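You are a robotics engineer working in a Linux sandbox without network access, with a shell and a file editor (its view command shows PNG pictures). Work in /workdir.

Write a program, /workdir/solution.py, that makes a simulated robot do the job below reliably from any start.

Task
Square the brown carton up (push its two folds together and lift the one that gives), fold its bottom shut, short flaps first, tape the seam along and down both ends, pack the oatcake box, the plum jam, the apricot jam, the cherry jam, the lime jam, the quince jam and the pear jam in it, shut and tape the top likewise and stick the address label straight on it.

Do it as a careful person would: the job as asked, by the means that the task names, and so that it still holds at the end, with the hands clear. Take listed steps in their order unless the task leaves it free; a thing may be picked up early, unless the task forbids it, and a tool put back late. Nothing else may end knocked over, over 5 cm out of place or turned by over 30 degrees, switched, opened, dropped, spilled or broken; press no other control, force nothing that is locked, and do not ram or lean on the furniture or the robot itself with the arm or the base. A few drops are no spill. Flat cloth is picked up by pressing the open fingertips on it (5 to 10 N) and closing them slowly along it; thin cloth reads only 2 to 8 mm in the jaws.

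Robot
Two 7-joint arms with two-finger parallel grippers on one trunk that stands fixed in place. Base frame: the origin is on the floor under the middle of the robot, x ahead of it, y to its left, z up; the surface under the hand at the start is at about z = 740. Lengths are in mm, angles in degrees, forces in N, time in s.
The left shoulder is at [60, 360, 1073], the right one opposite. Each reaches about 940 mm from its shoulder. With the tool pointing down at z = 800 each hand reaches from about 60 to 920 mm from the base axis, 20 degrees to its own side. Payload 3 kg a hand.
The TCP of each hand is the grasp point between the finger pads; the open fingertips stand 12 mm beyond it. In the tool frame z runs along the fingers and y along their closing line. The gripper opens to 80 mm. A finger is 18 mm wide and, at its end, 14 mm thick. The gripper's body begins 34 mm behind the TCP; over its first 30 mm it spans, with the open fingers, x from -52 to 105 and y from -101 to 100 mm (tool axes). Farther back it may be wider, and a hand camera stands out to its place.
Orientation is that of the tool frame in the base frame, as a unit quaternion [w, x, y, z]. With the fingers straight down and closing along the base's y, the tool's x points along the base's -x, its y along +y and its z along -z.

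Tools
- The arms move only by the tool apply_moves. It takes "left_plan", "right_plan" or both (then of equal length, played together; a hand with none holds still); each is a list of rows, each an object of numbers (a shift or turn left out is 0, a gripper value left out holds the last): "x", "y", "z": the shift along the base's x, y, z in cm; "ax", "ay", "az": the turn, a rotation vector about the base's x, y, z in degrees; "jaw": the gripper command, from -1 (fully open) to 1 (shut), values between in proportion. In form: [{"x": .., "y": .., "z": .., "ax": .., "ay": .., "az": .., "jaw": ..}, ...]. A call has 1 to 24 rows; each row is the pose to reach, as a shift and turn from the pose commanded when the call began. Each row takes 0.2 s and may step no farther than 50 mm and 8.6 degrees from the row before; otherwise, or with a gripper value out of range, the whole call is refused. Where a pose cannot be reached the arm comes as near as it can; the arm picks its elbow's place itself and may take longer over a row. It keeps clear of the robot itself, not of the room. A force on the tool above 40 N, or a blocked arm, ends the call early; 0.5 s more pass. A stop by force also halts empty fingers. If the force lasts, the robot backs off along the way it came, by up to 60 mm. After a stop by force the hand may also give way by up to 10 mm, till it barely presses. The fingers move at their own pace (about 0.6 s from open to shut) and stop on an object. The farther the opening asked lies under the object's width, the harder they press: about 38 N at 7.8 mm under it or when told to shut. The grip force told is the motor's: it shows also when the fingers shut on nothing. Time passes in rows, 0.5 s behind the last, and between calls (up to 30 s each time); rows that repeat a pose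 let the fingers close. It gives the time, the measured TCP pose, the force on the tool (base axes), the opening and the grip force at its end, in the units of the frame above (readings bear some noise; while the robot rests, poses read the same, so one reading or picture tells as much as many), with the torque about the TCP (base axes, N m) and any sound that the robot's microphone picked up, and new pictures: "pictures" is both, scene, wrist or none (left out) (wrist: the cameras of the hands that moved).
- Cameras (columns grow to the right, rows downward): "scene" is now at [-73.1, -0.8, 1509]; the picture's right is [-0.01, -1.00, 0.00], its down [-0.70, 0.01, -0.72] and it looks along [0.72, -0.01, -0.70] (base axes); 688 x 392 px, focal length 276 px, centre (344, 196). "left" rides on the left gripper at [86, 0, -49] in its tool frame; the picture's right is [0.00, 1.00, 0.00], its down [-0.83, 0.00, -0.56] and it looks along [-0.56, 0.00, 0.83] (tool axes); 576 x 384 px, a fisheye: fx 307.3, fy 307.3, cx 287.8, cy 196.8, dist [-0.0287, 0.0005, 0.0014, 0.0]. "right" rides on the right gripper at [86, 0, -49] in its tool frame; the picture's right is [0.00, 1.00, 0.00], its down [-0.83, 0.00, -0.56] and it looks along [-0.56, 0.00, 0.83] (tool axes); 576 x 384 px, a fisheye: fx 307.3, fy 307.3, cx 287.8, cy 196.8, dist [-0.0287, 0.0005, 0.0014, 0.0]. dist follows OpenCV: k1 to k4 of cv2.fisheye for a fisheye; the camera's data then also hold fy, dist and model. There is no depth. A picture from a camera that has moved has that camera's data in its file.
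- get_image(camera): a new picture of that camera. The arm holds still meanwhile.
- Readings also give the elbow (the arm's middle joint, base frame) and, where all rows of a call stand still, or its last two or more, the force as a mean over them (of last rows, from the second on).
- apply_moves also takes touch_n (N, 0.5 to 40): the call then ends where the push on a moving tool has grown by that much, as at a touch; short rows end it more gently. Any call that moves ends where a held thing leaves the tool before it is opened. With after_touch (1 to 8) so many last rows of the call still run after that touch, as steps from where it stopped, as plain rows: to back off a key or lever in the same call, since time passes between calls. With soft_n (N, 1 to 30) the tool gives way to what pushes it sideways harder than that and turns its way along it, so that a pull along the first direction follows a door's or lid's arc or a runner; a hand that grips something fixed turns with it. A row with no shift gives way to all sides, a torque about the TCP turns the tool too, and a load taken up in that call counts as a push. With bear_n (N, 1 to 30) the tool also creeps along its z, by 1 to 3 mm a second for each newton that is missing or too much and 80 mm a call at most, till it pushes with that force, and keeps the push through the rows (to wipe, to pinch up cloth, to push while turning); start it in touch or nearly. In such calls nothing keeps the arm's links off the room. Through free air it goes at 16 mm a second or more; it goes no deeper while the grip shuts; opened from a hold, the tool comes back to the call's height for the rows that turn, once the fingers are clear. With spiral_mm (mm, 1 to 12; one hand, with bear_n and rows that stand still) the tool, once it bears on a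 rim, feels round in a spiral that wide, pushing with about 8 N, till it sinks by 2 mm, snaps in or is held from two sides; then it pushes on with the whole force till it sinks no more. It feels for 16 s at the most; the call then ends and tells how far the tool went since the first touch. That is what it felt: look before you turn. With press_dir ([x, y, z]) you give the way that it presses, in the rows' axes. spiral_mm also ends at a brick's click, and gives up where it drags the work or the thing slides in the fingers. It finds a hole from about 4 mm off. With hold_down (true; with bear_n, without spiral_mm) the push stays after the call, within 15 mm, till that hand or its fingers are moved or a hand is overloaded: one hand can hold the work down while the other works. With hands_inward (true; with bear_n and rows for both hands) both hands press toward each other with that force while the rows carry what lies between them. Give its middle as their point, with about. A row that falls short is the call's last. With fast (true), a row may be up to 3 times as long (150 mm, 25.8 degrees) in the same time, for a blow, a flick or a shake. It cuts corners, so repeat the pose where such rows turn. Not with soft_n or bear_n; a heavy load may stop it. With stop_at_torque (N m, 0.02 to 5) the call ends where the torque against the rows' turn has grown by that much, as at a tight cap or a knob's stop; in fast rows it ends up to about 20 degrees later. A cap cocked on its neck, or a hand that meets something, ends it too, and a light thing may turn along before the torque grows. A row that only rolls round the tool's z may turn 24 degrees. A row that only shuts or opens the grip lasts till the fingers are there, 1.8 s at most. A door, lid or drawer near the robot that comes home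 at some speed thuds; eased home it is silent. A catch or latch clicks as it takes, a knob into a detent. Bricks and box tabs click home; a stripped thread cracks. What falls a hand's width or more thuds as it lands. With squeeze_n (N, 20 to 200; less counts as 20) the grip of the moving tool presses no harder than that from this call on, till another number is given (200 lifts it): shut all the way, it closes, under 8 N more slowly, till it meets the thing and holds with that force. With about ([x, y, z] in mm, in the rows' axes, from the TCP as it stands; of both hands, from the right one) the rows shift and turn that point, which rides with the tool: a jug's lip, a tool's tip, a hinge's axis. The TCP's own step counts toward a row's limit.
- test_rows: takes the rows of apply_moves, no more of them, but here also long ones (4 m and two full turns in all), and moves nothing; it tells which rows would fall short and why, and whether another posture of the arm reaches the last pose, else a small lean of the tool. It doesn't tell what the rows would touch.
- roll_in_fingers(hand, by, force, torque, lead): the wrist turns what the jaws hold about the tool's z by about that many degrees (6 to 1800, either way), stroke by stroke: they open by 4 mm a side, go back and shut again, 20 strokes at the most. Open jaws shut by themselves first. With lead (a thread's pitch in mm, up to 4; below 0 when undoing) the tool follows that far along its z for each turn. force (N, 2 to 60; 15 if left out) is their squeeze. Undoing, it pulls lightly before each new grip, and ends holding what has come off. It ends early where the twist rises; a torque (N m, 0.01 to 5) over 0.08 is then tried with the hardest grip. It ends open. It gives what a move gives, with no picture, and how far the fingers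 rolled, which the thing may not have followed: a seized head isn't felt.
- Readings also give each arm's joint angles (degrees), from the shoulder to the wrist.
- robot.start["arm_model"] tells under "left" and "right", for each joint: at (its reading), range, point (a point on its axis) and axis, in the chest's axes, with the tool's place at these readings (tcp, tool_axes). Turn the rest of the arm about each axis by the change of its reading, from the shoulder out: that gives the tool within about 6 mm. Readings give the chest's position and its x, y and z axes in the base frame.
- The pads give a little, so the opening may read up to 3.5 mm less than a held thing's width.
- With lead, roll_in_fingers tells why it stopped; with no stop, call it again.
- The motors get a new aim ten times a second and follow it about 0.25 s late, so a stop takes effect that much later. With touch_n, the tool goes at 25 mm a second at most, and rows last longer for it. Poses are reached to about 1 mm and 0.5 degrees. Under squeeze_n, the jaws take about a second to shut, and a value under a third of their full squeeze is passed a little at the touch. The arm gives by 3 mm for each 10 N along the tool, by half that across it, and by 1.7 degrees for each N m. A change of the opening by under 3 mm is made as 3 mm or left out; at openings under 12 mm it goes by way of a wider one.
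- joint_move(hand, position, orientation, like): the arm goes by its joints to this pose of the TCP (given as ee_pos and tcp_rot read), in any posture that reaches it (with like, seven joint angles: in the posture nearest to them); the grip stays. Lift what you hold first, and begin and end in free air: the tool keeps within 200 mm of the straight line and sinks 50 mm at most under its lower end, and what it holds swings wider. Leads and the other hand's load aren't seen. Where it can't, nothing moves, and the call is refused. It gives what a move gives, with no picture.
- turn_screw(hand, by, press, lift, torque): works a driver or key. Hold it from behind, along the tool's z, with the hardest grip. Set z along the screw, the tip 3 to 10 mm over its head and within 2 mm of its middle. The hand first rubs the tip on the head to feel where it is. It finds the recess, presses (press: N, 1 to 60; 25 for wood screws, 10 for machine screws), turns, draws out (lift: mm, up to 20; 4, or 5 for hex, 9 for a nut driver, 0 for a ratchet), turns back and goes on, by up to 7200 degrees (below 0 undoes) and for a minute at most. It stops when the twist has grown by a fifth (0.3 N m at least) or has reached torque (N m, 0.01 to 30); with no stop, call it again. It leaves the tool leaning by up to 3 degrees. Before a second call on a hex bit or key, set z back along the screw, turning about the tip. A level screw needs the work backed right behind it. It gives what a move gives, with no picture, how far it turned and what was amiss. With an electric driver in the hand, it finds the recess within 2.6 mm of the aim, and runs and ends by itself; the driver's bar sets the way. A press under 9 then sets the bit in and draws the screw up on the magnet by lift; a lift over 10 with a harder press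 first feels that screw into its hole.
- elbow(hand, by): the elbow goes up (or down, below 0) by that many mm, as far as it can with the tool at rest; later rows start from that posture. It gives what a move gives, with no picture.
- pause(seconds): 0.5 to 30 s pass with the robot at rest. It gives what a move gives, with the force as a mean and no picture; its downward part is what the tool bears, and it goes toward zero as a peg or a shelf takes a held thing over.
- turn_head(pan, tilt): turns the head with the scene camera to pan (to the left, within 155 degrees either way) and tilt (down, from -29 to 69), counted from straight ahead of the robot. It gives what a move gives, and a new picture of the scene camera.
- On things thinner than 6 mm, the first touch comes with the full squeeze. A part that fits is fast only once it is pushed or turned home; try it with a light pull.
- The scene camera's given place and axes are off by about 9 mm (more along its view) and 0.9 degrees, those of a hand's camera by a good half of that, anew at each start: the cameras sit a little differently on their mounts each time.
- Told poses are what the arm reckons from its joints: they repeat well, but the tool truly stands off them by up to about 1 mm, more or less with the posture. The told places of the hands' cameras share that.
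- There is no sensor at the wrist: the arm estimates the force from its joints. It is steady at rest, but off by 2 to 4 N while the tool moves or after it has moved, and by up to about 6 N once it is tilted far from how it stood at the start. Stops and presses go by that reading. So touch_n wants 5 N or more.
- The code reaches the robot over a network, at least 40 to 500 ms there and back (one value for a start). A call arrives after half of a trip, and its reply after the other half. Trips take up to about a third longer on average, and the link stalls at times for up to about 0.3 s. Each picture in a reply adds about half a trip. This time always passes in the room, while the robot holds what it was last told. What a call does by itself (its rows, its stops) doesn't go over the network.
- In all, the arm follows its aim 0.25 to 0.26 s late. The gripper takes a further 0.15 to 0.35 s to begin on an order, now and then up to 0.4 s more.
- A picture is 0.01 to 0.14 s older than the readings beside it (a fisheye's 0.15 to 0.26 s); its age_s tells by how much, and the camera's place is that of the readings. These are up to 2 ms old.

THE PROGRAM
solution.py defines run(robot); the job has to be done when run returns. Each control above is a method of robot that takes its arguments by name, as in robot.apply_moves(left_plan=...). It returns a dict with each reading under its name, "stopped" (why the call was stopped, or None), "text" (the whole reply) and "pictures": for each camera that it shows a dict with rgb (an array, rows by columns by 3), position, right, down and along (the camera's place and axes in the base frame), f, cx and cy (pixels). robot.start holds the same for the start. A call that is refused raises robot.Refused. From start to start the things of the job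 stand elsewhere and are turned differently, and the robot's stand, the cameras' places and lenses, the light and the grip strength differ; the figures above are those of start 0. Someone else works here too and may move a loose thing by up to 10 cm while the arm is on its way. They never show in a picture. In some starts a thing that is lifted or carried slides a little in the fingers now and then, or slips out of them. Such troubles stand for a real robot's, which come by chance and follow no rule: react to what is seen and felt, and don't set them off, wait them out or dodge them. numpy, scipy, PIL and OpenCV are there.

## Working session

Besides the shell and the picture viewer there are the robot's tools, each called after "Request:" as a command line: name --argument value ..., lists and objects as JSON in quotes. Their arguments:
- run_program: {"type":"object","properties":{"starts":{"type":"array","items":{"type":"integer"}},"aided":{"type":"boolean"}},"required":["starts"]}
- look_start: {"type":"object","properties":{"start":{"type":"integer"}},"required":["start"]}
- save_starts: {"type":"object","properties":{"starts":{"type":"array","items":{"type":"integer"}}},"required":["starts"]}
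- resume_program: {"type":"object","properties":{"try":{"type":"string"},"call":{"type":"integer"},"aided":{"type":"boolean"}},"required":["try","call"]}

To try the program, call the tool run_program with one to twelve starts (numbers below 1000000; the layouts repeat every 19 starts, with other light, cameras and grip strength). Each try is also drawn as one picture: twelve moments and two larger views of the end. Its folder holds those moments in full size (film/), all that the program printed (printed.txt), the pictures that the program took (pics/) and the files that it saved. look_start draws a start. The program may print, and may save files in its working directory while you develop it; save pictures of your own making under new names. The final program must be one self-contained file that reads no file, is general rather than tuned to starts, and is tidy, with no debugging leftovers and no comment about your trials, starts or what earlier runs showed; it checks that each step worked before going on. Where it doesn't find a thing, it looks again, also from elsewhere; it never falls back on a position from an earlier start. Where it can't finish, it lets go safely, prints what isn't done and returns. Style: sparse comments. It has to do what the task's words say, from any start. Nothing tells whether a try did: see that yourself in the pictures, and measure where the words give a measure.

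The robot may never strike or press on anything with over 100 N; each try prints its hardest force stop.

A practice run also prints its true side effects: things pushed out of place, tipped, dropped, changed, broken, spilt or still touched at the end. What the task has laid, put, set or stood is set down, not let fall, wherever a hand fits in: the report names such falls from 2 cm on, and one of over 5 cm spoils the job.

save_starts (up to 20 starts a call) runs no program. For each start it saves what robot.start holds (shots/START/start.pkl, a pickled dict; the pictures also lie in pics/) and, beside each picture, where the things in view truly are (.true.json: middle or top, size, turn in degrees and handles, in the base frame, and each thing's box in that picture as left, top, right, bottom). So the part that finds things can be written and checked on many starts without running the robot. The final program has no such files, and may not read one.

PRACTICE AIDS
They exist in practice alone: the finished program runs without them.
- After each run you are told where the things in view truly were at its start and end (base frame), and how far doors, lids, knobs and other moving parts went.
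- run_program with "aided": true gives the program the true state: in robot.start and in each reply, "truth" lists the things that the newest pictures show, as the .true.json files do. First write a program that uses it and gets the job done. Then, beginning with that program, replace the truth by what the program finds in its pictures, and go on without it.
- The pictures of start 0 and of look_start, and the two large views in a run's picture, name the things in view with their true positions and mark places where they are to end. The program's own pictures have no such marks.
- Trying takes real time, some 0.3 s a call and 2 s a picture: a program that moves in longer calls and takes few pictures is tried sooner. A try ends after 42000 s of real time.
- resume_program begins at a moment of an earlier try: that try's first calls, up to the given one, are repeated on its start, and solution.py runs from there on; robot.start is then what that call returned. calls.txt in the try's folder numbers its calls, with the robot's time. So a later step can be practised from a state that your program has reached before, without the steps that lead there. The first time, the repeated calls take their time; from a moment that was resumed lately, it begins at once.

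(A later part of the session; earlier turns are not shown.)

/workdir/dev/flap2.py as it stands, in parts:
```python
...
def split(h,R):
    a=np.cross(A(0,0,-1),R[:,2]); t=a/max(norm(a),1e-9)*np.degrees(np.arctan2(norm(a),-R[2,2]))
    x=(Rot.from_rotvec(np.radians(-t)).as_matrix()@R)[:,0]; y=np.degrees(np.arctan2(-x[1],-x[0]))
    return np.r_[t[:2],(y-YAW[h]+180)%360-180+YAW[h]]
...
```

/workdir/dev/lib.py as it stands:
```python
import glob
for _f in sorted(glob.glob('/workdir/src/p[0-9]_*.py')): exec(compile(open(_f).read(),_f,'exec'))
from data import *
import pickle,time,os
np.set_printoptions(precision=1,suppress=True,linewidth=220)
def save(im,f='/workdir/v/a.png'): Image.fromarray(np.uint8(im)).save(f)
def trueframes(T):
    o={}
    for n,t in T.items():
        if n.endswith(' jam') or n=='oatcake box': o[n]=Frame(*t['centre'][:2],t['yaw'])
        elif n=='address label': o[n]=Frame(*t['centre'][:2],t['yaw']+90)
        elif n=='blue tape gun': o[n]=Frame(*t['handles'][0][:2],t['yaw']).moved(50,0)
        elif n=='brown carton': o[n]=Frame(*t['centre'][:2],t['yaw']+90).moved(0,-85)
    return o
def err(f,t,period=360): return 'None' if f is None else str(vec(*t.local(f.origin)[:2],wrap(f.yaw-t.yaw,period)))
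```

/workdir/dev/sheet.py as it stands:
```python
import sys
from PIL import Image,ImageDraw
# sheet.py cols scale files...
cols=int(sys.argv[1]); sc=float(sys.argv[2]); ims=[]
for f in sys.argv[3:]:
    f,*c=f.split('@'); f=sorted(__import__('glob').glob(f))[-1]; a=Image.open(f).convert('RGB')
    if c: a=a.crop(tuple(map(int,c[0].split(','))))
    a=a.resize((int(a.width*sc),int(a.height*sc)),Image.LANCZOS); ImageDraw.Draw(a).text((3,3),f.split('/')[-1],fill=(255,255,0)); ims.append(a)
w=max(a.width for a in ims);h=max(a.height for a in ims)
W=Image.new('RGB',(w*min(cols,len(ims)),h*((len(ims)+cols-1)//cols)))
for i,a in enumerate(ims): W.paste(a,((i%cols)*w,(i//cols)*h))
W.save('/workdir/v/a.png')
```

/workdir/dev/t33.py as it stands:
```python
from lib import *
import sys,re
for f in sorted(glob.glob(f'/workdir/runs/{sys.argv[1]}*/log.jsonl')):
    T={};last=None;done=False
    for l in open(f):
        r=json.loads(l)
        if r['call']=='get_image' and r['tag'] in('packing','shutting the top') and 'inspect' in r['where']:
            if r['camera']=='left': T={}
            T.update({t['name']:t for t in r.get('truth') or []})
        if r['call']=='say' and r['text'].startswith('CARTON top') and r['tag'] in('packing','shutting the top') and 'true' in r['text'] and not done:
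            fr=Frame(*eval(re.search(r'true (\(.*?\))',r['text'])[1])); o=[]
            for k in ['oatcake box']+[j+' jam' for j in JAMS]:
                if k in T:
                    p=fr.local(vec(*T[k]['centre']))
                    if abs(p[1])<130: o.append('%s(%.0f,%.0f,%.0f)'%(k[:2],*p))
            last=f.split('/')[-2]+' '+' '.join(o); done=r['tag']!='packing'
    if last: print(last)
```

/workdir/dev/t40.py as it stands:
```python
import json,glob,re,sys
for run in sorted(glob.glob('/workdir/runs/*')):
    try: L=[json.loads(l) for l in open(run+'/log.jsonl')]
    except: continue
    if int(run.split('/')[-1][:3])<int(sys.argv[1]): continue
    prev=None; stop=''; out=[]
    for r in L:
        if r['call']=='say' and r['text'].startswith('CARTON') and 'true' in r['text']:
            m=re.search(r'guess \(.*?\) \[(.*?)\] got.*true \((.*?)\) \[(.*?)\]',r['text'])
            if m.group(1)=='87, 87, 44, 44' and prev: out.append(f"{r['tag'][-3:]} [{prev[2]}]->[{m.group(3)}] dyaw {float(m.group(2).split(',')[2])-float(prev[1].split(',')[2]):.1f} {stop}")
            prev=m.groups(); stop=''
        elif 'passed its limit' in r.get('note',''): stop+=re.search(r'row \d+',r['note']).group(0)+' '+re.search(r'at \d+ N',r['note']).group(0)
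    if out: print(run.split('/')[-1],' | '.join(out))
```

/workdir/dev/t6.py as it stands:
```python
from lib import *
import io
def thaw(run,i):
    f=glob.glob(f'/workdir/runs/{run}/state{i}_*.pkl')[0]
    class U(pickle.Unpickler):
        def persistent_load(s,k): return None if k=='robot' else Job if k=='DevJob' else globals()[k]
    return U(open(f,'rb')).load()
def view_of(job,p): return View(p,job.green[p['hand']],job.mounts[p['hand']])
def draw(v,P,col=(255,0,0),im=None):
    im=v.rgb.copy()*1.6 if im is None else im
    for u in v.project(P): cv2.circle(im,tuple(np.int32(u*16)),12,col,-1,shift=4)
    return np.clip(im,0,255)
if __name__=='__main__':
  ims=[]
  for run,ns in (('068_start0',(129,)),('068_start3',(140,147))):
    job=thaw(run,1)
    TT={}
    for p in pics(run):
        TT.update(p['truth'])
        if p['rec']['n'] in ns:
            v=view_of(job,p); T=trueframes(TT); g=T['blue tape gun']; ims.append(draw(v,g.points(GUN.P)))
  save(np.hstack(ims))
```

```bash
cd /workdir; python3 dev/lg.py 084_start19 283 296 | cut -c1-260; python3 dev/lg.py 084_start36 'CARTON|refind' | cut -c1-200 | tail -32;  python3 dev/lg.py 084_start36 418 427 | cut -c1-250; python3 dev/sheet.py 2 1.3 runs/084_start19/p296_left.png runs/084_start19/p302_left.png runs/084_start19/p305_left.png runs/084_start30/p225_right.png; python3 dev/t40.py 84
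```

```text
283 apply let_go:1318>shift:263>play:237 l[668 33 1010]F[1 2 -1]w56 r[572 -271 1034]F[4 0 -1]w80 
284 apply stow:1698>travel:746>play:237 l[675 218 1030]F[2 1 0]w79 r[572 -271 1034]F[3 0 -2]w80 
285 apply pick:1275>travel:746>play:237 l[679 358 846]F[1 2 -2]w79 r[572 -271 1034]F[2 -1 -2]w80 
286 pause fetch:1433>pick:1277>look:1161 l[680 358 846]F[1 1 -1]w79 r[572 -271 1034]F[2 -1 -2]w80 
287 get_i fetch:1433>pick:1277>look:1162  
287 refind apricot jam True moved 1.1 err [0.2 0.3 0. ]
288 apply fetch:1433>pick:1285>play:237 l[681 357 831]F[1 1 0]w79 r[572 -272 1034]F[2 -1 -2]w80 
289 apply pick:1286>feel:273>play:237 l[681 357 801]F[2 2 1]w79 r[572 -271 1034]F[2 -1 -3]w80 
290 apply pick:1286>grip:267>play:237 l[681 358 801]F[2 2 1]w50 r[572 -271 1034]F[2 -1 -3]w80 
291 apply pick:1292>shift:263>play:237 l[680 358 890]F[2 2 -3]w43 r[572 -271 1034]F[2 -2 -3]w80 
292 apply travel:744>glide:753>play:237 l[680 358 893]F[0 1 0]w26 r[572 -271 1034]F[2 -2 -3]w80 row 1 (left hand): the held thing left the tool
293 apply handle:1343>grip:267>play:237 l[680 358 893]F[0 1 0]w80 r[572 -271 1034]F[2 -2 -3]w80 
294 apply look_for:1224>travel:746>play:237 l[630 358 960]F[1 1 0]w80 r[572 -271 1034]F[2 -2 -1]w80 
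295 pause handle:1346>look_for:1225>look:1161 l[630 358 960]F[1 1 0]w80 r[572 -271 1034]F[2 -2 -1]w80 
296 get_i handle:1346>look_for:1225>look:1162  
296 REFIND apricot jam False moved 0.0 err [-86.8  44.1   0. ]
47 refind lime jam True moved 0.3 err [-0.7 -0.6  0. ]
59 refind pear jam True moved 0.3 err [-0.1  1.2  0. ]
97 CARTON lying 2 guess (690.3, -40.9, 5.9) [85] got (690.1, -38.8, 6.7) [84] 0.68 true (690.0, -38.0, 6.1) [83] [83.0]
119 CARTON bottom 2 guess (622.0, -29.2, -10.2) [0, 0, 0, 0] got (622.9, -30.9, -10.6) [0, 0, -2, 0] 0.73 true (623.0, -30.0, -10.4) [0, 0, 0, 0] [90.7]
127 CARTON bottom 2 guess (622.9, -30.9, -10.6) [50, 50, -2, 0] got (622.8, -31.6, -9.9) [50, 50, -2, 0] 0.71 true (623.0, -31.0, -9.9) [52, 52, 0, 0] [89.2]
141 CARTON bottom 2 guess (622.8, -31.6, -9.9) [85, 85, 33, 33] got (623.2, -31.6, -10.6) [84, 85, 33, 36] 0.8 true (623.5, -31.5, -10.7) [86, 86, 34, 34] [89.9]
150 CARTON bottom 2 guess (623.2, -31.6, -10.6) [87, 87, 44, 44] got (622.8, -33.5, -10.6) [85, 84, 44, 46] 0.81 true (623.0, -31.0, -10.9) [87, 87, 44, 45] [89.9]
154 refind tape gun True moved 0.7 err [ 1.5 -1.5 -0.2]
202 CARTON bottom 2 guess (622.8, -33.5, -10.6) [90, 90, 90, 90] got (624.0, -33.3, -10.2) [90, 88, 90, 90] 0.7 true (624.0, -32.0, -10.9) [90, 90, 90, 90] [89.9]
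206 refind tape gun True moved 4.7 err [ 2.1 -1.3 -0.2]
256 CARTON bottom 2 guess (624.0, -33.3, -10.2) [90, 90, 90, 90] got (622.7, -33.5, -10.1) [70, 94, 90, 90] 0.69 true (623.0, -33.5, -10.4) [90, 90, 90, 90] [89.9]
275 CARTON top 2 guess (622.0, -29.2, -10.2) [0, 0, 0, 0] got (622.6, -29.7, -9.5) [0, 0, 0, 0] 0.74 true (622.0, -29.0, -9.9) [0, 0, 0, 1] [89.9]
283 CARTON top 2 guess (622.6, -29.7, -9.5) [-58, -58, 0, 0] got (622.0, -31.1, -9.5) [-60, -58, 0, 0] 0.71 true (621.5, -29.5, -9.7) [-59, -59, 0, 1] [89.9]
291 CARTON top 2 guess (622.0, -31.1, -9.5) [-58, -58, -18, -18] got (621.6, -31.1, -13.4) [-60, -58, -18, -18] 0.67 true (621.0, -29.5, -13.8) [-58, -59, -19, -18] [89.9]
294 refind oatcake box True moved 1.0 err [-0.5 -0.5 -0.1]
309 refind plum jam True moved 0.3 err [-0.1 -0.3  0. ]
327 refind apricot jam True moved 0.5 err [-0.7 -0.6  0. ]
344 refind cherry jam True moved 0.6 err [-0.6 -0.   0. ]
359 refind lime jam True moved 0.6 err [-0.6 -1.4  0. ]
376 refind quince jam True moved 0.4 err [1.3 0.8 0. ]
393 refind pear jam True moved 0.4 err [1.  1.4 0. ]
409 CARTON top 2 guess (621.6, -31.1, -13.4) [-58, -58, -18, -18] got (621.8, -30.3, -13.4) [-58, -58, -18, -16] 0.62 true (621.5, -29.5, -13.5) [-58, -59, -19, -18] [89.9]
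418 CARTON top 2 guess (621.8, -30.3, -13.4) [50, 50, -18, -16] got (621.8, -30.3, -12.9) [46, 44, -18, -16] 0.68 true (621.5, -29.5, -13.5) [47, 46, -19, -18] [89.9]
431 CARTON top 2 guess (621.8, -30.3, -12.9) [85, 85, 33, 33] got (621.8, -30.3, -22.1) [50, 50, 0, 4] 0.7 true (622.0, -30.0, -22.2) [52, 52, 3, 4] [89.9]
445 CARTON top 2 guess (621.8, -30.3, -22.1) [85, 85, 33, 33] got (622.5, -31.4, -22.1) [85, 84, 35, 36] 0.79 true (622.5, -30.0, -22.4) [86, 86, 34, 35] [89.9]
454 CARTON top 2 guess (622.5, -31.4, -22.1) [87, 87, 44, 44] got (622.9, -30.3, -22.5) [86, 84, 44, 46] 0.81 true (622.5, -30.0, -22.4) [87, 87, 45, 45] [89.9]
468 CARTON top 2 guess (622.0, -29.2, -10.2) [87, 87, 44, 44] got (622.3, -30.1, -10.2) [84, 84, 44, 46] 0.81 true (622.5, -29.0, -10.2) [87, 87, 44, 45] [89.9]
472 refind tape gun True moved 4.9 err [ 1.7 -0.8  0.1]
523 CARTON top 2 guess (622.3, -30.1, -10.2) [90, 90, 90, 90] got (622.9, -30.2, -9.5) [118, 108, 86, 84] 0.82 true (622.5, -29.0, -10.2) [90, 90, 90, 90] [89.9]
527 refind label True moved 2.6 err [ 1.6 -1.2  0.3]
543 CARTON top 2 guess (622.9, -30.2, -9.5) [90, 90, 90, 90] got (621.5, -29.1, -9.7) [90, 90, 86, 84] 0.73 true (622.5, -29.0, -10.2) [90, 90, 90, 90] [89.9]
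558 CARTON top 2 guess (621.5, -29.1, -9.7) [90, 90, 90, 90] got (621.7, -29.6, -9.8) [110, 108, 84, 84] 0.75 true (622.5, -29.0, -10.2) [90, 90, 90, 90] [89.9]
418 get_i shut:1586>inspect:1235>look:1162  
418 CARTON top 2 guess (621.8, -30.3, -13.4) [50, 50, -18, -16] got (621.8, -30.3, -12.9) [46, 44, -18, -16] 0.68 true (621.5, -29.5, -13.5) [47, 46, -19, -18] [89.9]
419 apply begin:1500>travel:746>play:237 l[630 183 1035]F[-3 4 -1]w80 r[619 -240 1035]F[0 0 1]w80 
420 apply begin:1500>travel:746>play:237 l[584 155 1035]F[-3 5 -2]w80 r[659 -216 1035]F[-1 1 -1]w80 
421 apply shut:1595>perform:1512>play:237 l[583 150 896]F[-3 7 -2]w80 r[660 -211 897]F[-1 0 -1]w80 
422 apply shut:1595>perform:1512>play:237 l[568 85 858]F[-6 6 14]w79 r[675 -147 859]F[0 4 12]w80 
423 apply shut:1595>perform:1512>play:237 l[592 81 876]F[-8 10 3]w51 r[652 -142 878]F[2 0 3]w52 row 18 (left hand): passed its limit at 45 N 
424 apply back_out:1506>shift:263>play:237 l[596 90 900]F[-5 7 -2]w52 r[649 -151 901]F[1 -1 -3]w51 
425 apply back_out:1506>shift:263>play:237 l[601 110 916]F[-2 8 0]w52 r[644 -171 916]F[2 3 -1]w51 
426 apply back_out:1506>shift:263>play:237 l[601 110 1015]F[-5 7 -3]w52 r[644 -171 1016]F[1 1 1]w51 
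427 apply inspect:1234>travel:746>play:237 l[643 165 1022]F[-2 4 0]w80 r[586 -247 1025]F[-2 0 0]w80 
084_start19 tom [86, 86, 33, 33]->[87, 87, 44, 44] dyaw -0.2 
084_start21 tom [86, 85, 32, 31]->[87, 87, 44, 44] dyaw -0.5  | top [86, 86, 34, 35]->[87, 87, 44, 44] dyaw 0.0  | top [87, 87, 44, 44]->[87, 87, 43, 43] dyaw 5.3 
084_start23 tom [85, 85, 32, 32]->[87, 87, 44, 44] dyaw 0.3  | top [86, 86, 33, 34]->[87, 87, 43, 44] dyaw 0.0  | top [87, 87, 43, 44]->[87, 87, 43, 43] dyaw 3.1 
084_start29 tom [86, 86, 34, 33]->[87, 87, 44, 44] dyaw -0.7  | top [86, 86, 33, 33]->[87, 87, 44, 44] dyaw 0.0  | top [87, 87, 44, 44]->[87, 87, 43, 44] dyaw 4.6 
084_start30 tom [86, 86, 32, 32]->[87, 87, 43, 43] dyaw 0.5 
084_start33 tom [86, 86, 32, 32]->[87, 87, 44, 44] dyaw -0.6  | top [86, 86, 33, 34]->[87, 87, 44, 44] dyaw 0.0  | top [87, 87, 44, 44]->[87, 87, 44, 44] dyaw 5.6 
084_start36 tom [86, 86, 34, 34]->[87, 87, 44, 45] dyaw -0.2  | top [86, 86, 34, 35]->[87, 87, 45, 45] dyaw 0.0  | top [87, 87, 45, 45]->[87, 87, 44, 45] dyaw 12.2 
```

View /workdir/v/a.png

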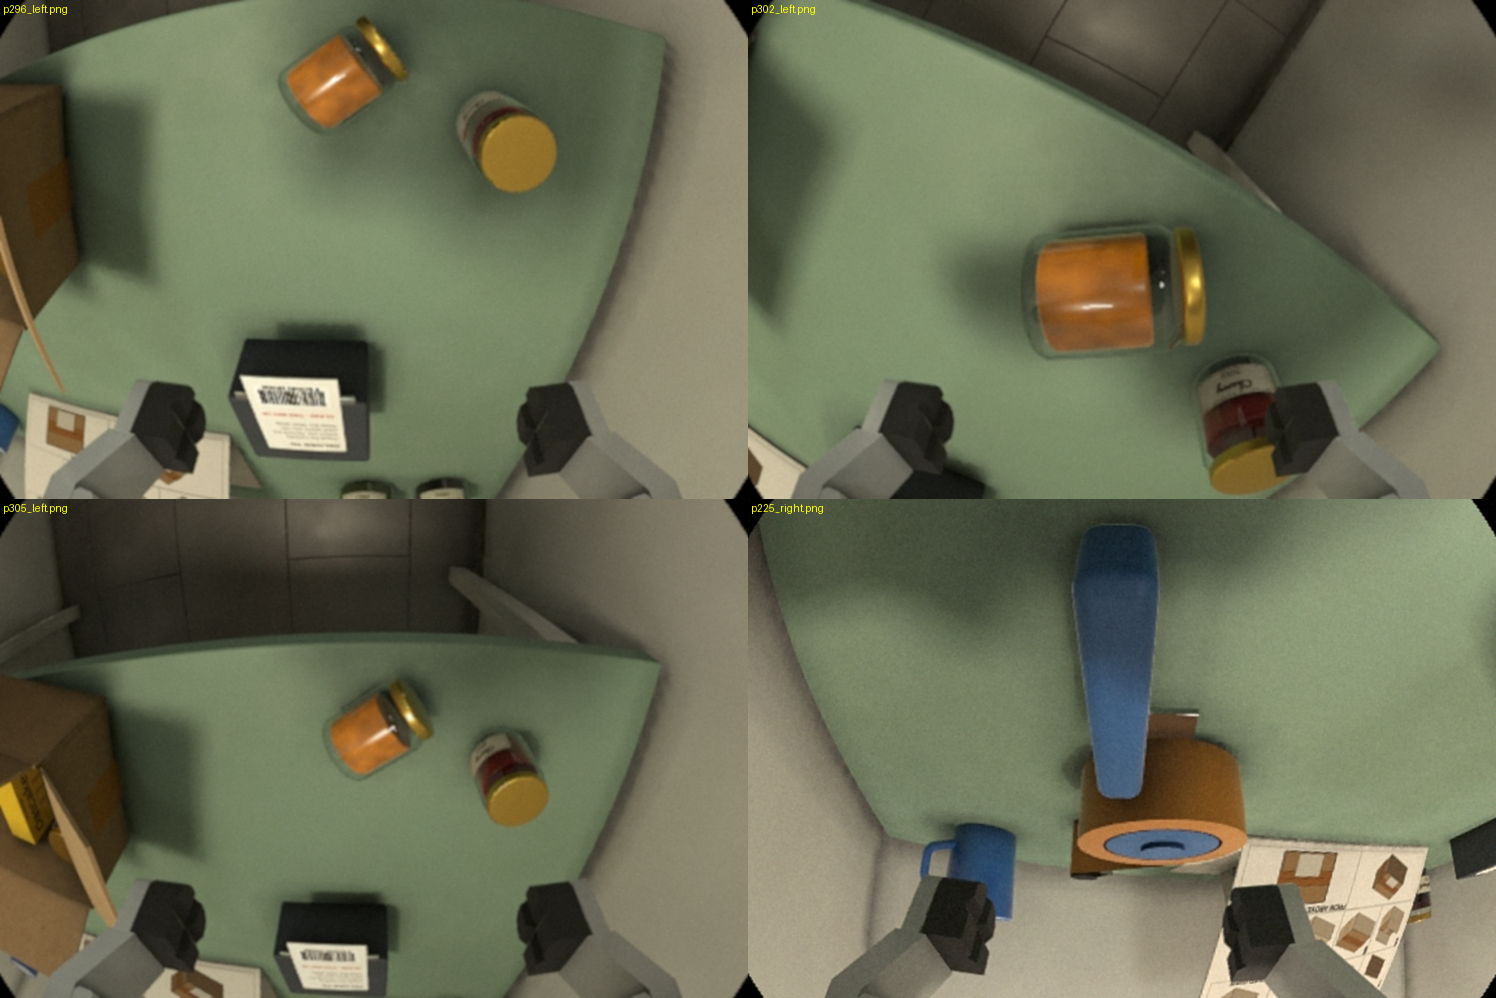

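```bash
cd /workdir; sed -n 140,300p src/p2_view.py
```

```text
    def __init__(self, name, colour, rims, flat, yaws, blocks):
        self.name, self.colour, self.rims, self.yaws, self.blocks = name, colour, rims, yaws, blocks
        self.P, self.N = (np.concatenate(parts) for parts in zip(*rims))
        self.rim = np.concatenate([np.full(len(rim[0]), k) for k, rim in enumerate(rims)])
        self.flat = np.array(flat)[self.rim]
        self.top = self.P[:, 2].mean()

    def stencil(self, yaw, cell):
        half = int(np.linalg.norm(self.P[:, :2], axis=1).max() / cell) + 6
        mask = np.zeros((2 * half + 1,) * 2, np.uint8)
        for P, _ in self.rims:
            cv2.fillPoly(mask, [np.int32(((P @ Rz(yaw).T)[:, :2] / cell + half) * 16)], 1, shift=4)
        inner = cv2.erode(mask, np.ones((3, 3)))
        ring = cv2.dilate(mask, np.ones((9, 9))) - cv2.dilate(mask, np.ones((3, 3)))
        return (inner / inner.sum() - ring / ring.sum()).astype(np.float32)

    def search(self, views, frame, length, width, count=1, cell=3):
        """The best places for it in an oblong round a frame, as (score, frame)."""
        xs, ys = np.arange(-length / 2, length / 2, cell), np.arange(-width / 2, width / 2, cell)
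        plan, _ = overhead(views, self.colour, frame, xs, ys, self.top)
        scores = np.array([cv2.filter2D(plan, -1, self.stencil(yaw, cell), borderType=cv2.BORDER_CONSTANT)
                           for yaw in self.yaws])
        found = []
        for _ in range(count):
            k, j, i = np.unravel_index(scores.argmax(), scores.shape)
            found.append((float(scores[k, j, i]), frame.moved(xs[i], ys[j], self.yaws[k])))
            scores[:, np.hypot(*np.meshgrid(xs - xs[i], ys - ys[j])) < 42] = -1
        return found

    def sightings(self, view, frame, reach):
        """Rim points with the pixels where they are seen; which points these are, and which were looked for."""
        P, N = frame.points(self.P), self.N @ frame.R.T
        pixels, outward = normals(view, P, np.cross(UP, N), N)
        rays = P - view.position
        rays /= np.linalg.norm(rays, axis=1, keepdims=True)
        due = (self.flat | ((rays * N).sum(1) > -.05)) & (rays[:, 2] < -.3) & (sample(view.clear, pixels[None])[0] > .9)
        found, strength = view.edges(pixels, outward, self.colour, reach)
        good = due & (strength > .4)
        return (self.P[good], found[good], outward[good]), good, due

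    def fit(self, views, frame, reaches=(10, 5, 3)):
        """Moves a frame onto the rims in the pictures. Gives it, or None unless each rim matches."""
        for reach in reaches:
            seen, good, due = zip(*(self.sightings(view, frame, reach) for view in views))
            if np.sum(good) < 8:
                return None
            result = least_squares(
                lambda x: np.concatenate([misses(view, frame.moved(*x), *s) for view, s in zip(views, seen)]),
                np.zeros(3 if len(self.yaws) > 1 else 2), loss='cauchy', f_scale=reach / 4)
            frame = frame.moved(*result.x)
        on, near, wanted = self.rim[np.nonzero(good)[1]], abs(result.fun) < 2.2, self.rim[np.nonzero(due)[1]]
        return frame if all(near[on == k].sum() > max(4, (wanted == k).sum() / 2) for k in range(len(self.rims))) else None


def misses(view, frame, P, found, outward):
    return ((view.project(frame.points(P)) - found) * outward).sum(1)


JAR_TOP, BOX_TOP, LABEL_TOP = TABLE + 64, TABLE + 60, TABLE + 75
JAR = Kind('jar', 'gold', [disc(0, 0, JAR_TOP, 22.1)], [False], [0], [(0, 0, 0, 0, 25, JAR_TOP)])
BOX = Kind('oatcake box', 'yellow', [oblong(0, 0, BOX_TOP, 100, 40)], [False], range(-90, 90, 5),
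           [(0, 0, 50, 20, 0, BOX_TOP)])
LABEL = Kind('label', 'white', [oblong(0, 0, LABEL_TOP, 114, 76)], [True], range(-90, 90, 5),
             [(26, 0, 59, 60, 0, LABEL_TOP), (0, 0, 57, 38, 0, LABEL_TOP)])
STUCK_LABEL = Kind('label', 'white', [oblong(0, 0, TABLE + 105, 114, 76)], [True], range(-90, 90, 5), [])
GUN = Kind('tape gun', 'blue', [oblong(-44.4, 0, TABLE + 43.7, 131, 21, 7), disc(79, 27, TABLE + 55, 37)], [False, True],
           range(-180, 180, 5),
           [(-46, 0, 64, 11, 0, TABLE + 45), (79, 26, 0, 0, 55, TABLE + 58), (155, -25, 30, 10, 12, TABLE + 55)])
FLAT = Kind('flat carton', 'brown', [oblong(0, 0, TABLE + 9, 268, 410)], [False], range(-60, 60, 2),
            [(0, 0, 136, 205, 0, TABLE + 14)])


class Thing:
    def __init__(self, kind, frame):
        self.kind, self.frame, self.name, self.blocks = kind, frame, kind.name, kind.blocks

    def corners(self):
        return np.array([(x + i * (length + radius * .85), y + j * (width + radius * .85), z)
                         for x, y, length, width, radius, top in self.blocks
                         for i in (-1, 0, 1) for j in (-1, 0, 1) for z in (TABLE, top)])

    def gap(self, P):
        Q = self.frame.local(P)
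        gap = np.inf
        for x, y, length, width, radius, top in self.blocks:
            beside = np.linalg.norm(np.maximum(abs(Q[..., :2] - (x, y)) - (length, width), 0), axis=-1) - radius
            over = Q[..., 2] - top
            gap = np.minimum(gap, np.where((beside > 0) & (over > 0), np.hypot(beside, over), np.maximum(beside, over)))
        return gap


def find_table(views):
    """The frame at the middle of the table's near edge, with x into the table, and its half width."""
    xs, ys = np.arange(-200, 1500, 5), np.arange(-1300, 1300, 5)
    plan, _ = overhead(views, 'green', BASE, xs, ys, TABLE)
    mask = cv2.morphologyEx(np.uint8(cv2.blur(plan, (3, 3)) > .5), cv2.MORPH_OPEN, np.ones((7, 7)))
    _, parts, stats, _ = cv2.connectedComponentsWithStats(mask)
    j, i = np.nonzero((stats[:, cv2.CC_STAT_AREA] > 1500)[parts] & (mask > 0))
    if not len(i):
        raise Trouble('no table in sight')
    P = np.c_[xs[i], ys[j], 0 * i]
    rect = cv2.minAreaRect(np.float32(P[:, :2]))
    frame = Frame(0, 0, wrap(rect[2], 90, about=bearing(rect[0])))
    low, high = frame.local(P).min(0), frame.local(P).max(0)
    return frame.moved(low[0], (low[1] + high[1]) / 2), (high[1] - low[1]) / 2


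def calibrate(views, jars):
    """Finds how each hand's camera sits on its mount from the jars' lids, seen from all sides."""
    hands = list(views)
    spread = np.tile(vec(4, 4, 4, .4, .4, .4), len(hands))
    x = np.r_[0 * spread, np.ravel([(f.x, f.y) for f in jars])]

    def place(x):
        for hand, mount in zip(hands, x[:len(spread)].reshape(-1, 6)):
            for view in views[hand]:
                view.seat(mount)
        return [Frame(*xy, 0) for xy in x[len(spread):].reshape(-1, 2)]

    def residuals(x):
        frames = place(x)
        return np.concatenate([x[:len(spread)] / spread] + [misses(view, frames[k], *s) / 2 for view, k, s in seen])

    seen = []
    for view in sum(views.values(), []):
        for k, rough in enumerate(jars):
            score, frame = JAR.search([view], rough, 96, 96)[0]
            frame = JAR.fit([view], frame) if score > .5 and frame.distance(rough) < 22 else None
            if frame is not None:
                seen.append((view, k, JAR.sightings(view, frame, 3)[0]))
    for scale in (5, .7):
        x = least_squares(residuals, x, loss='cauchy', f_scale=scale, x_scale='jac').x
    place(x)
    return dict(zip(hands, x[:len(spread)].reshape(-1, 6)))


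JAMS = {'plum': (.30, .08, -1.35), 'apricot': (.42, -.40, -.83), 'cherry': (.53, -.03, -1.15),
        'lime': (-.03, -.40, -.64), 'quince': (.60, -.16, -.96), 'pear': (.19, -.41, -.42)}


def name_jams(views, jars):
    """Names the jars by the colour under their lids, and gives them in the order of packing."""
    costs = []
    for jar in jars:
        P, N = disc(jar.frame.x, jar.frame.y, JAR_TOP - 19, 24)
        colours = [np.mean(list(JAMS.values()), 0)]
        for view in views:
            rays = (view.position - P) / np.linalg.norm(view.position - P, axis=1, keepdims=True)
            pixels = view.project(P)[None]
            seen = ((rays * N).sum(1) > .4) & (rays[:, 2] > .55) & (sample(view.clear, pixels)[0] > .9)
            colours += list(sample(view.colours, pixels)[0][seen])
        costs.append((((np.median(colours, 0) - list(JAMS.values())) * (1, 1, .4)) ** 2).sum(1))
    jars = [jars[i] for i in linear_sum_assignment(np.transpose(costs))[1]]
    for jar, name in zip(jars, JAMS):
        jar.name = name + ' jam'
    return jars
```

```bash
cd /workdir; python3 - <<'P'
import json,glob
for run in sorted(glob.glob('runs/*')):
    try: L=[json.loads(l) for l in open(run+'/log.jsonl')]
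    except: continue
    L=[r for r in L if 'left_ee_pos' in r and r['call']!='get_image']
    for i,r in enumerate(L):
        if 'left the tool' in r.get('note','') and 'label' not in r.get('tag','') and int(run[5:8])>55:
            h='left' if '(left' in r['note'] else 'right'
            print(run[5:],r['n'],r['tag'][:10],r['note'][8:40],[(x['where'].split('>')[-3].split(':')[0] if x['where'].count('>')>1 else '',round(x[h+'_ee_pos'][2]),round(x[h+'_gripper_width']),round(x['time_s']-r['time_s'],1)) for x in L[i-2:i+1]])
P
cat src/p5_carton.py | sed -n 75,120p; python3 dev/sheet.py 2 1.3 runs/084_start36/p201_left.png runs/084_start36/p202_right.png runs/084_start36/p255_left.png runs/084_start36/p256_right.png; cat dev/t17.py | head -30
```

```text
075_start8 430 taping the in row 9 (right hand): the held  [('put', 993, 22, -5.6), ('put', 857, 22, -2.1), ('put', 816, 0, 0.0)]
075_start8 445 taping the in row 6 (right hand): the held  [('pick', 770, 56, -3.1), ('pick', 769, 22, -1.5), ('pick', 849, 0, 0.0)]
081_start12 70 making roo in row 6 (right hand): the held  [('pick', 801, 80, -3.9), ('pick', 801, 50, -1.8), ('pick', 875, 26, 0.0)]
081_start16 40 making roo in row 4 (left hand): the held t [('pick', 799, 80, -4.6), ('pick', 798, 48, -1.7), ('pick', 851, 33, 0.0)]
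082_start16 210 turning it in row 4 (left hand): the held t [('pick', 801, 80, -4.6), ('pick', 801, 50, -1.6), ('pick', 854, 37, 0.0)]
082_start16 431 taping the in row 6 (right hand): the held  [('pick', 769, 55, -3.5), ('pick', 769, 22, -1.7), ('pick', 844, 0, 0.0)]
082_start20 41 making roo in row 6 (left hand): the held t [('pick', 801, 80, -4.8), ('pick', 801, 50, -1.8), ('pick', 876, 38, 0.0)]
082_start22 261 packing in row 5 (left hand): the held t [('pick', 801, 80, -4.2), ('pick', 801, 49, -1.6), ('pick', 864, 39, 0.0)]
082_start26 184 taping the in row 6 (right hand): the held  [('pick', 769, 56, -4.0), ('pick', 769, 22, -2.0), ('pick', 844, 0, 0.0)]
084_start19 248 packing in row 4 (left hand): the held t [('pick', 797, 80, -3.7), ('pick', 798, 39, -1.4), ('pick', 850, 16, 0.0)]
084_start19 292 packing in row 1 (left hand): the held t [('pick', 801, 50, -2.4), ('pick', 890, 43, -0.6), ('travel', 893, 26, 0.0)]
084_start21 72 making roo in row 5 (right hand): the held  [('pick', 801, 80, -4.0), ('pick', 801, 49, -1.5), ('pick', 869, 40, 0.0)]
084_start21 177 taping the in row 6 (right hand): the held  [('pick', 767, 56, -3.6), ('pick', 767, 22, -1.6), ('pick', 848, 0, 0.0)]
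084_start21 318 packing in row 6 (left hand): the held t [('pick', 801, 79, -4.3), ('pick', 802, 49, -1.8), ('pick', 876, 35, 0.0)]
084_start29 320 packing in row 4 (right hand): the held  [('pick', 801, 80, -4.1), ('pick', 801, 50, -1.5), ('pick', 858, 44, 0.0)]
084_start34 154 shutting t in row 18 (left hand): the held  [('shut', 942, 80, -14.6), ('shut', 960, 49, -8.2), ('shut', 948, 19, 0.0)]

    def best(options):
        return max(options, key=lambda x: sum(scorer.score(panels(x)) for scorer in scorers))

    def climb(x, steps):
        for _ in range(12):
            before = x
            for step in steps:
                x = best([x, x + step, x - step])
            if x is before:
                break
        return x

    x = vec(0, 0, 0, *angles)
    steps = np.diag(vec(1, 1, .4, *[1.5] * len(angles)))[:None if len(choices) else 3]
    for size in 12, 4, 1.5:
        scorers = [Likeness(view, panels(x).reshape(-1, 3), 3, 70, 1, True) for view in views]
        for i in range(3, len(steps)):
            x = best([x] + [np.r_[x[:i], a, x[i + 1:]] for a in choices])
        x = climb(x, size * steps)
    scorers = [Likeness(view, panels(x).reshape(-1, 3), 1.5, 18, 4, False) for view in views]
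    for size in 1.2, .4:
        x = climb(x, size * steps[:3])
    return frame.moved(*x[:3]), list(x[3:]), min(scorer.match(panels(x)) for scorer in scorers)


def lies_flat_at(views, frame):
    """Whether there is card under all four corners."""
    return all(sample(view.field('brown'), view.project(frame.points(np.array([[(x, y, TABLE + 6) for x in (-122, 122)]])))).min() > .5
               for view, y in zip(views, (192, -192)))


def tape_gaps(views, frame, top):
    """How many of some spots along the seam and down both ends are no more orange than the card beside them."""
    gaps = 0
    for view, side in zip(views, (1, -1)):
        spots = [(side * y, top) for y in (10, 40, 70, 100)] + [(side * (SHORT + 2), top - z) for z in (20, 32)]
        P = frame.points(np.array([[(x, y, z) for x in (-10, 0, 10, -50, -42, 42, 50)] for y, z in spots]))
        blueness = sample(view.colours[..., 1], view.project(P))
        gaps += int((np.median(blueness[:, 3:], 1) - np.median(blueness[:, :3], 1) < .1).sum())
    return gaps


import json,glob,re,sys,numpy as np
from scipy.spatial.transform import Rotation as Ro
for f in sorted(glob.glob(f'/workdir/runs/{sys.argv[1]}*/log.jsonl')):
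    line=[];last=None
    for l in open(f):
        r=json.loads(l); w=r.get('where','')
        if r['call']=='apply_moves' and 'run_tape' in w and 'get_ready' not in w and 'return_gun' not in w:
            m=re.search(r'heard: ([a-z, ]+)',r['note']); s=''.join(x[0].upper() if x[0]=='s' else x[0] for x in m[1].replace(' ','').split(',')) if m else ''
            p=r['right_ee_pos']; F=r['right_contact_force']
            if last is None or np.linalg.norm(np.subtract(p,last))>.5 or s:
                line.append(f"{'P' if 'press' in w else ''}({F[1]:.0f},{F[2]:.0f},{r['right_wrist_torque'][0]:.1f}){s}")
            last=p; n=r['n']
        elif line and r['call']!='say': print(f.split('/')[-2],n,' '.join(line)); line=[]; last=None
```

View /workdir/v/a.png

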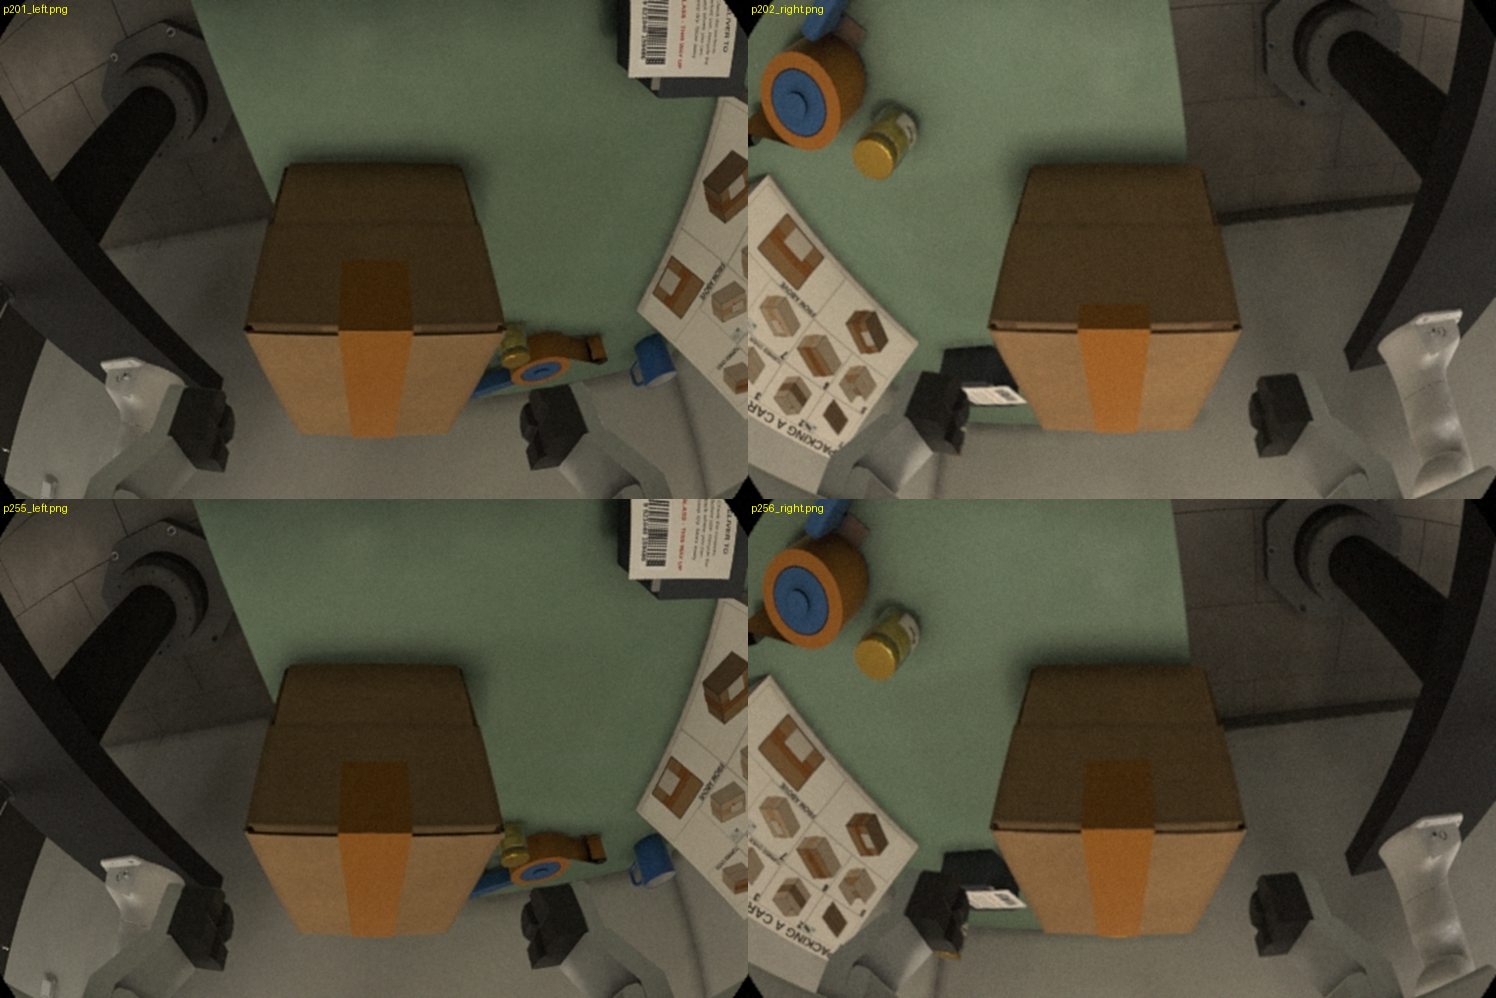

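```bash
cd /workdir/dev; python3 t17.py 084 | cut -c1-250; cat t18.py; python3 t18.py 084; python3 t18.py 082; python3 t33.py 084 | cut -c1-250; python3 t33.py 082 | cut -c1-250
```

```text
084_start19 193 (7,-4,0.2) (6,-4,0.2) (-0,-3,-0.4) (4,-5,-0.1)rr (3,6,0.8)r (4,6,0.8)rrr (5,6,0.9) (2,12,-0.2)rr (5,6,-0.2)rr (6,1,-0.0) (11,-4,1.1)rr (10,-4,1.1)r (6,-2,0.6)
084_start19 196 (5,-4,0.6) (5,-3,0.4)S
084_start21 179 (-3,-0,0.1) (1,-0,-0.2)
084_start21 221 (-2,-3,-0.2) (-2,-5,-0.4) (-9,-5,-1.3) (-5,-5,-0.6)rr (-4,5,0.1)r (-4,2,0.1)rrr (-4,10,-0.6)rr (-3,2,-0.8)rr (-2,1,-0.7) (6,-4,0.7)r (6,-3,0.9)r (-4,-4,-0.1) (-4,-4,-0.2)S
084_start21 476 (-3,-3,-0.0) (-2,-3,-0.2) (-7,-4,-1.1)r (-3,-5,-0.4)Srr (-3,2,0.1)r P(-5,4,0.1) (-4,3,-0.0)rr (-6,3,0.0)r (-4,6,-0.6)rr (-5,5,-0.8)rr (-2,-2,-0.4) (-2,-1,-0.5) (6,-4,1.0)r (4,-5,0.8)rSr (-2,-5,0.2) (-3,-4,0.0)
084_start21 479 (-3,-3,0.2) (-2,-5,0.0)S
084_start23 194 (1,-3,-0.2) (2,-1,-0.3) (-7,-2,-1.2) (-2,-1,-0.6)rr (-2,6,0.2)r (-0,8,0.3)rr (-2,11,-0.7)rr (1,6,-0.6)rr (1,4,-0.9) (9,-2,0.8)r (9,-0,0.8)r (1,-3,0.0)S (1,-2,-0.0) (1,-2,-0.0) (1,-0,-0.1)
084_start23 446 (2,-3,-0.3) (0,-1,-0.3) (-4,-2,-1.0)r (-2,-3,-0.6)Srr (0,1,0.1) P(-0,5,0.1)r (0,4,0.1)rrr (0,8,-0.4)rr (1,5,-0.6)rr (1,-1,-0.3) (9,-1,0.8)r (10,-1,0.9)rSr (1,-2,0.0)rS (1,-3,0.0)
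084_start23 449 (2,-4,0.1) (4,-3,-0.1)
084_start29 189 (3,-4,-0.3) (2,-6,-0.6) (-5,-5,-1.2) (-1,-5,-0.7)rr (0,6,0.2)r (-0,7,0.2)rrr (2,8,-0.8)rr (0,5,-1.0)rr (2,0,-0.7) (8,-3,0.4)r (6,-5,0.6)r (1,-5,0.1) (2,-5,-0.0) (2,-4,-0.1)S
084_start29 444 (3,-4,-0.1) (3,-4,-0.3) (-4,-2,-1.1)r (2,-1,-0.4)Srr (1,5,0.1)r (1,3,-0.0)rr (1,10,-0.8)rr (2,4,-0.7)rr (-0,1,-0.4) (8,-4,0.7)r (8,-4,0.7)rSr (2,-5,0.1) (3,-4,-0.1)
084_start29 447 (3,-4,0.1) (2,-3,0.0)S
084_start33 195 (-2,-2,0.0) (-4,-0,0.1) (-11,-0,-0.6) (-5,-2,-0.1)rr (-4,5,0.4)r (-4,7,0.3)rrr (-4,11,-0.4)rr (-4,6,-0.5)rr (-3,3,-0.1) (3,-2,1.0)r (3,-1,1.1)r (-5,-1,0.3) (-3,-2,0.4) (-4,-2,0.5) (-3,-1,0.2)S
084_start33 456 (-4,-2,0.1) (-5,-2,0.0) (-6,-1,-0.6)r (-4,-2,0.0)Srr (-6,5,0.5)r (-6,7,0.5)rrr (-5,10,-0.3)rr (-6,8,-0.6)rr (-5,2,-0.2) (3,-1,0.8)r (3,-2,1.3)rSr (-4,-2,0.3) (-4,1,0.4)S
084_start36 192 (-2,-7,-0.5) (0,-6,-0.7) (-3,-7,-1.1) (-0,-7,-0.7)r (1,-3,-0.3)r (-0,-1,-0.2)rr (0,6,-0.9)rr (-1,-0,-1.0)rr (-0,-4,-0.6)r (6,-5,0.3)rr (3,-7,0.4)r (-0,-5,-0.2) (-0,-7,-0.1) (1,-5,-0.2)S
084_start36 246 (1,-6,-0.4) (-0,-5,-0.5) (-4,-7,-1.1) (-1,-8,-0.6)rr (-0,0,-0.0)r (0,3,0.0)rr (0,3,-0.0)r (0,4,0.1) (-2,6,-0.8)rr (-0,1,-0.9)rr (1,-4,-0.6) (5,-6,0.4)r (3,-7,0.1)r (-0,-7,-0.2) (1,-6,-0.3)S
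084_start36 508 (1,-7,-0.6) (2,-4,-0.6) (-6,-6,-1.2)r (-1,-7,-0.8)Srr (-0,2,-0.2)r (0,1,-0.2)rr (-1,6,-0.7)rr (-1,0,-1.0)rr (2,-2,-0.8) (2,-2,-0.7) (6,-5,0.3)r (3,-6,0.1)rSr (0,-6,-0.2) (0,-7,-0.2)
084_start36 511 (2,-8,-0.2) (2,-8,-0.4)S
from t6 import *
import sys,re
for run in sorted(glob.glob(f'/workdir/runs/{sys.argv[1]}*')):
    run=run.split('/')[-1]; st=sorted(glob.glob(f'/workdir/runs/{run}/state*.pkl')); job=thaw(run,int(st[0].split('state')[1].split('_')[0]))
    PP={p['rec']['n']:p for p in pics(run)}
    for l in open(f'/workdir/runs/{run}/log.jsonl'):
        r=json.loads(l); t=r.get('text','')
        if r['call']=='say' and t.startswith('CARTON') and '[90, 90, 90, 90] got' in t and r['tag'].startswith('taping'):
            f=Frame(*eval(re.search(r'got (\(.*?\))',t)[1])); top=(HIGH_RIM if 'bottom' in t else RIM)+LID; o=[]
            for n,side in ((r['n']-1,1),(r['n'],-1)):
                v=view_of(job,PP[n]); zs=np.arange(2,104,2)
                P=f.points(np.array([[(x,side*124,top-z) for x in (-10,0,10,-50,-42,42,50)] for z in zs])); b=sample(v.colours[...,1],v.project(P))
                d=np.median(b[:,3:],1)-np.median(b[:,:3],1); o.append(''.join('#' if x>.1 else '.' for x in d)+' %.2f'%np.median(d[d>.1]))
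            print(run,r['n'],t.split()[1][:3],*o)
084_start19 206 bot ###############################.................... 0.53 ##############################..................... 0.47
084_start21 231 bot ##############################..................... 0.51 ##############################..................... 0.45
084_start21 489 top ################################################### 0.33 ################################################### 0.36
084_start23 204 bot #############################...................... 0.54 ##############################..................... 0.46
084_start23 462 top ################################################### 0.37 ################################################### 0.37
084_start29 199 bot ##############################..................... 0.51 ##############################..................... 0.55
084_start29 457 top ################################################### 0.34 ################################################### 0.37
084_start33 205 bot ###############################.................... 0.59 #############################...................... 0.48
084_start33 466 top ################################################### 0.38 ################################################### 0.42
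084_start36 202 bot ##############################..................... 0.63 #########.......................................... 0.54
084_start36 256 bot ##############################..................... 0.68 ##############################..................... 0.54
084_start36 523 top ################################################### 0.44 ################################################### 0.43
082_start16 203 bot ##############################..................... 0.56 ##############################..................... 0.53
082_start16 489 top ################################################### 0.37 ################################################### 0.38
082_start20 214 bot ##############################..................... 0.51 ##############################..................... 0.56
082_start20 466 top ################################################### 0.38 ################################################### 0.43
082_start22 206 bot #############################...................... 0.52 ##############################..................... 0.48
082_start22 466 top ################################################### 0.35 ################################################### 0.34
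082_start26 241 bot ############################....................... 0.57 ##############################..................... 0.56
082_start26 485 top ##################################################. 0.41 ################################################### 0.40
082_start27 220 bot ##############################..................... 0.59 #############################...................... 0.49
082_start27 498 top ################################################### 0.39 ################################################### 0.39
082_start32 222 bot ##############################..................... 0.60 ##############################..................... 0.52
082_start32 479 top ################################################### 0.45 ################################################### 0.41
082_start9 201 bot #############################...................... 0.65 #############################...................... 0.57
082_start9 462 top ################################################### 0.39 ################################################### 0.42
084_start21 oa(30,-0,774) pl(50,69,779) ap(-56,71,779) ch(-1,64,779) li(57,-76,779) qu(-53,-78,779) pe(0,-68,779)
084_start23 oa(31,3,773) pl(53,73,779) ap(-55,73,779) ch(0,66,779) li(51,-73,779) qu(-52,-74,779) pe(-0,-66,779)
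084_start29 oa(28,1,774) pl(52,73,779) ap(-57,74,779) ch(1,67,779) li(57,-73,779) qu(-55,-74,779) pe(-1,-67,779)
084_start33 oa(29,3,774) pl(58,76,779) ap(-60,74,779) ch(0,65,779) li(50,-80,779) qu(-59,-76,779) pe(-1,-66,779)
084_start36 oa(29,-1,774) pl(53,78,779) ap(-51,79,779) ch(-1,67,779) li(60,-78,779) qu(-52,-75,779) pe(-1,-68,779)
082_start16 oa(27,1,774) pl(48,73,779) ap(-57,73,779) ch(-5,67,779) li(53,-74,779) qu(-55,-77,779) pe(-0,-66,779)
082_start20 oa(29,1,774) pl(56,73,779) ap(-55,72,779) ch(1,67,779) li(56,-75,779) qu(-49,-80,779) pe(-0,-67,779)
082_start22 oa(27,1,774) pl(50,71,779) ap(-52,73,779) ch(0,67,779) li(60,-77,779) qu(-57,-76,779) pe(-0,-67,779)
082_start26 oa(29,1,774) pl(56,76,779) ap(-58,75,779) ch(-1,65,779) li(53,-74,779) qu(-54,-75,779) pe(-3,-68,779)
082_start27 oa(29,0,773) pl(55,73,779) ap(-54,72,779) ch(2,66,779) li(52,-71,779) qu(-53,-76,779) pe(-1,-70,779)
082_start32 oa(30,4,774) pl(55,74,779) ap(-58,74,779) ch(0,65,779) li(50,-75,779) qu(-51,-75,779) pe(-0,-65,779)
082_start9 oa(29,2,774) pl(54,75,779) ap(-57,74,779) ch(-0,71,779) li(58,-73,779) qu(-55,-75,779) pe(2,-65,779)
```

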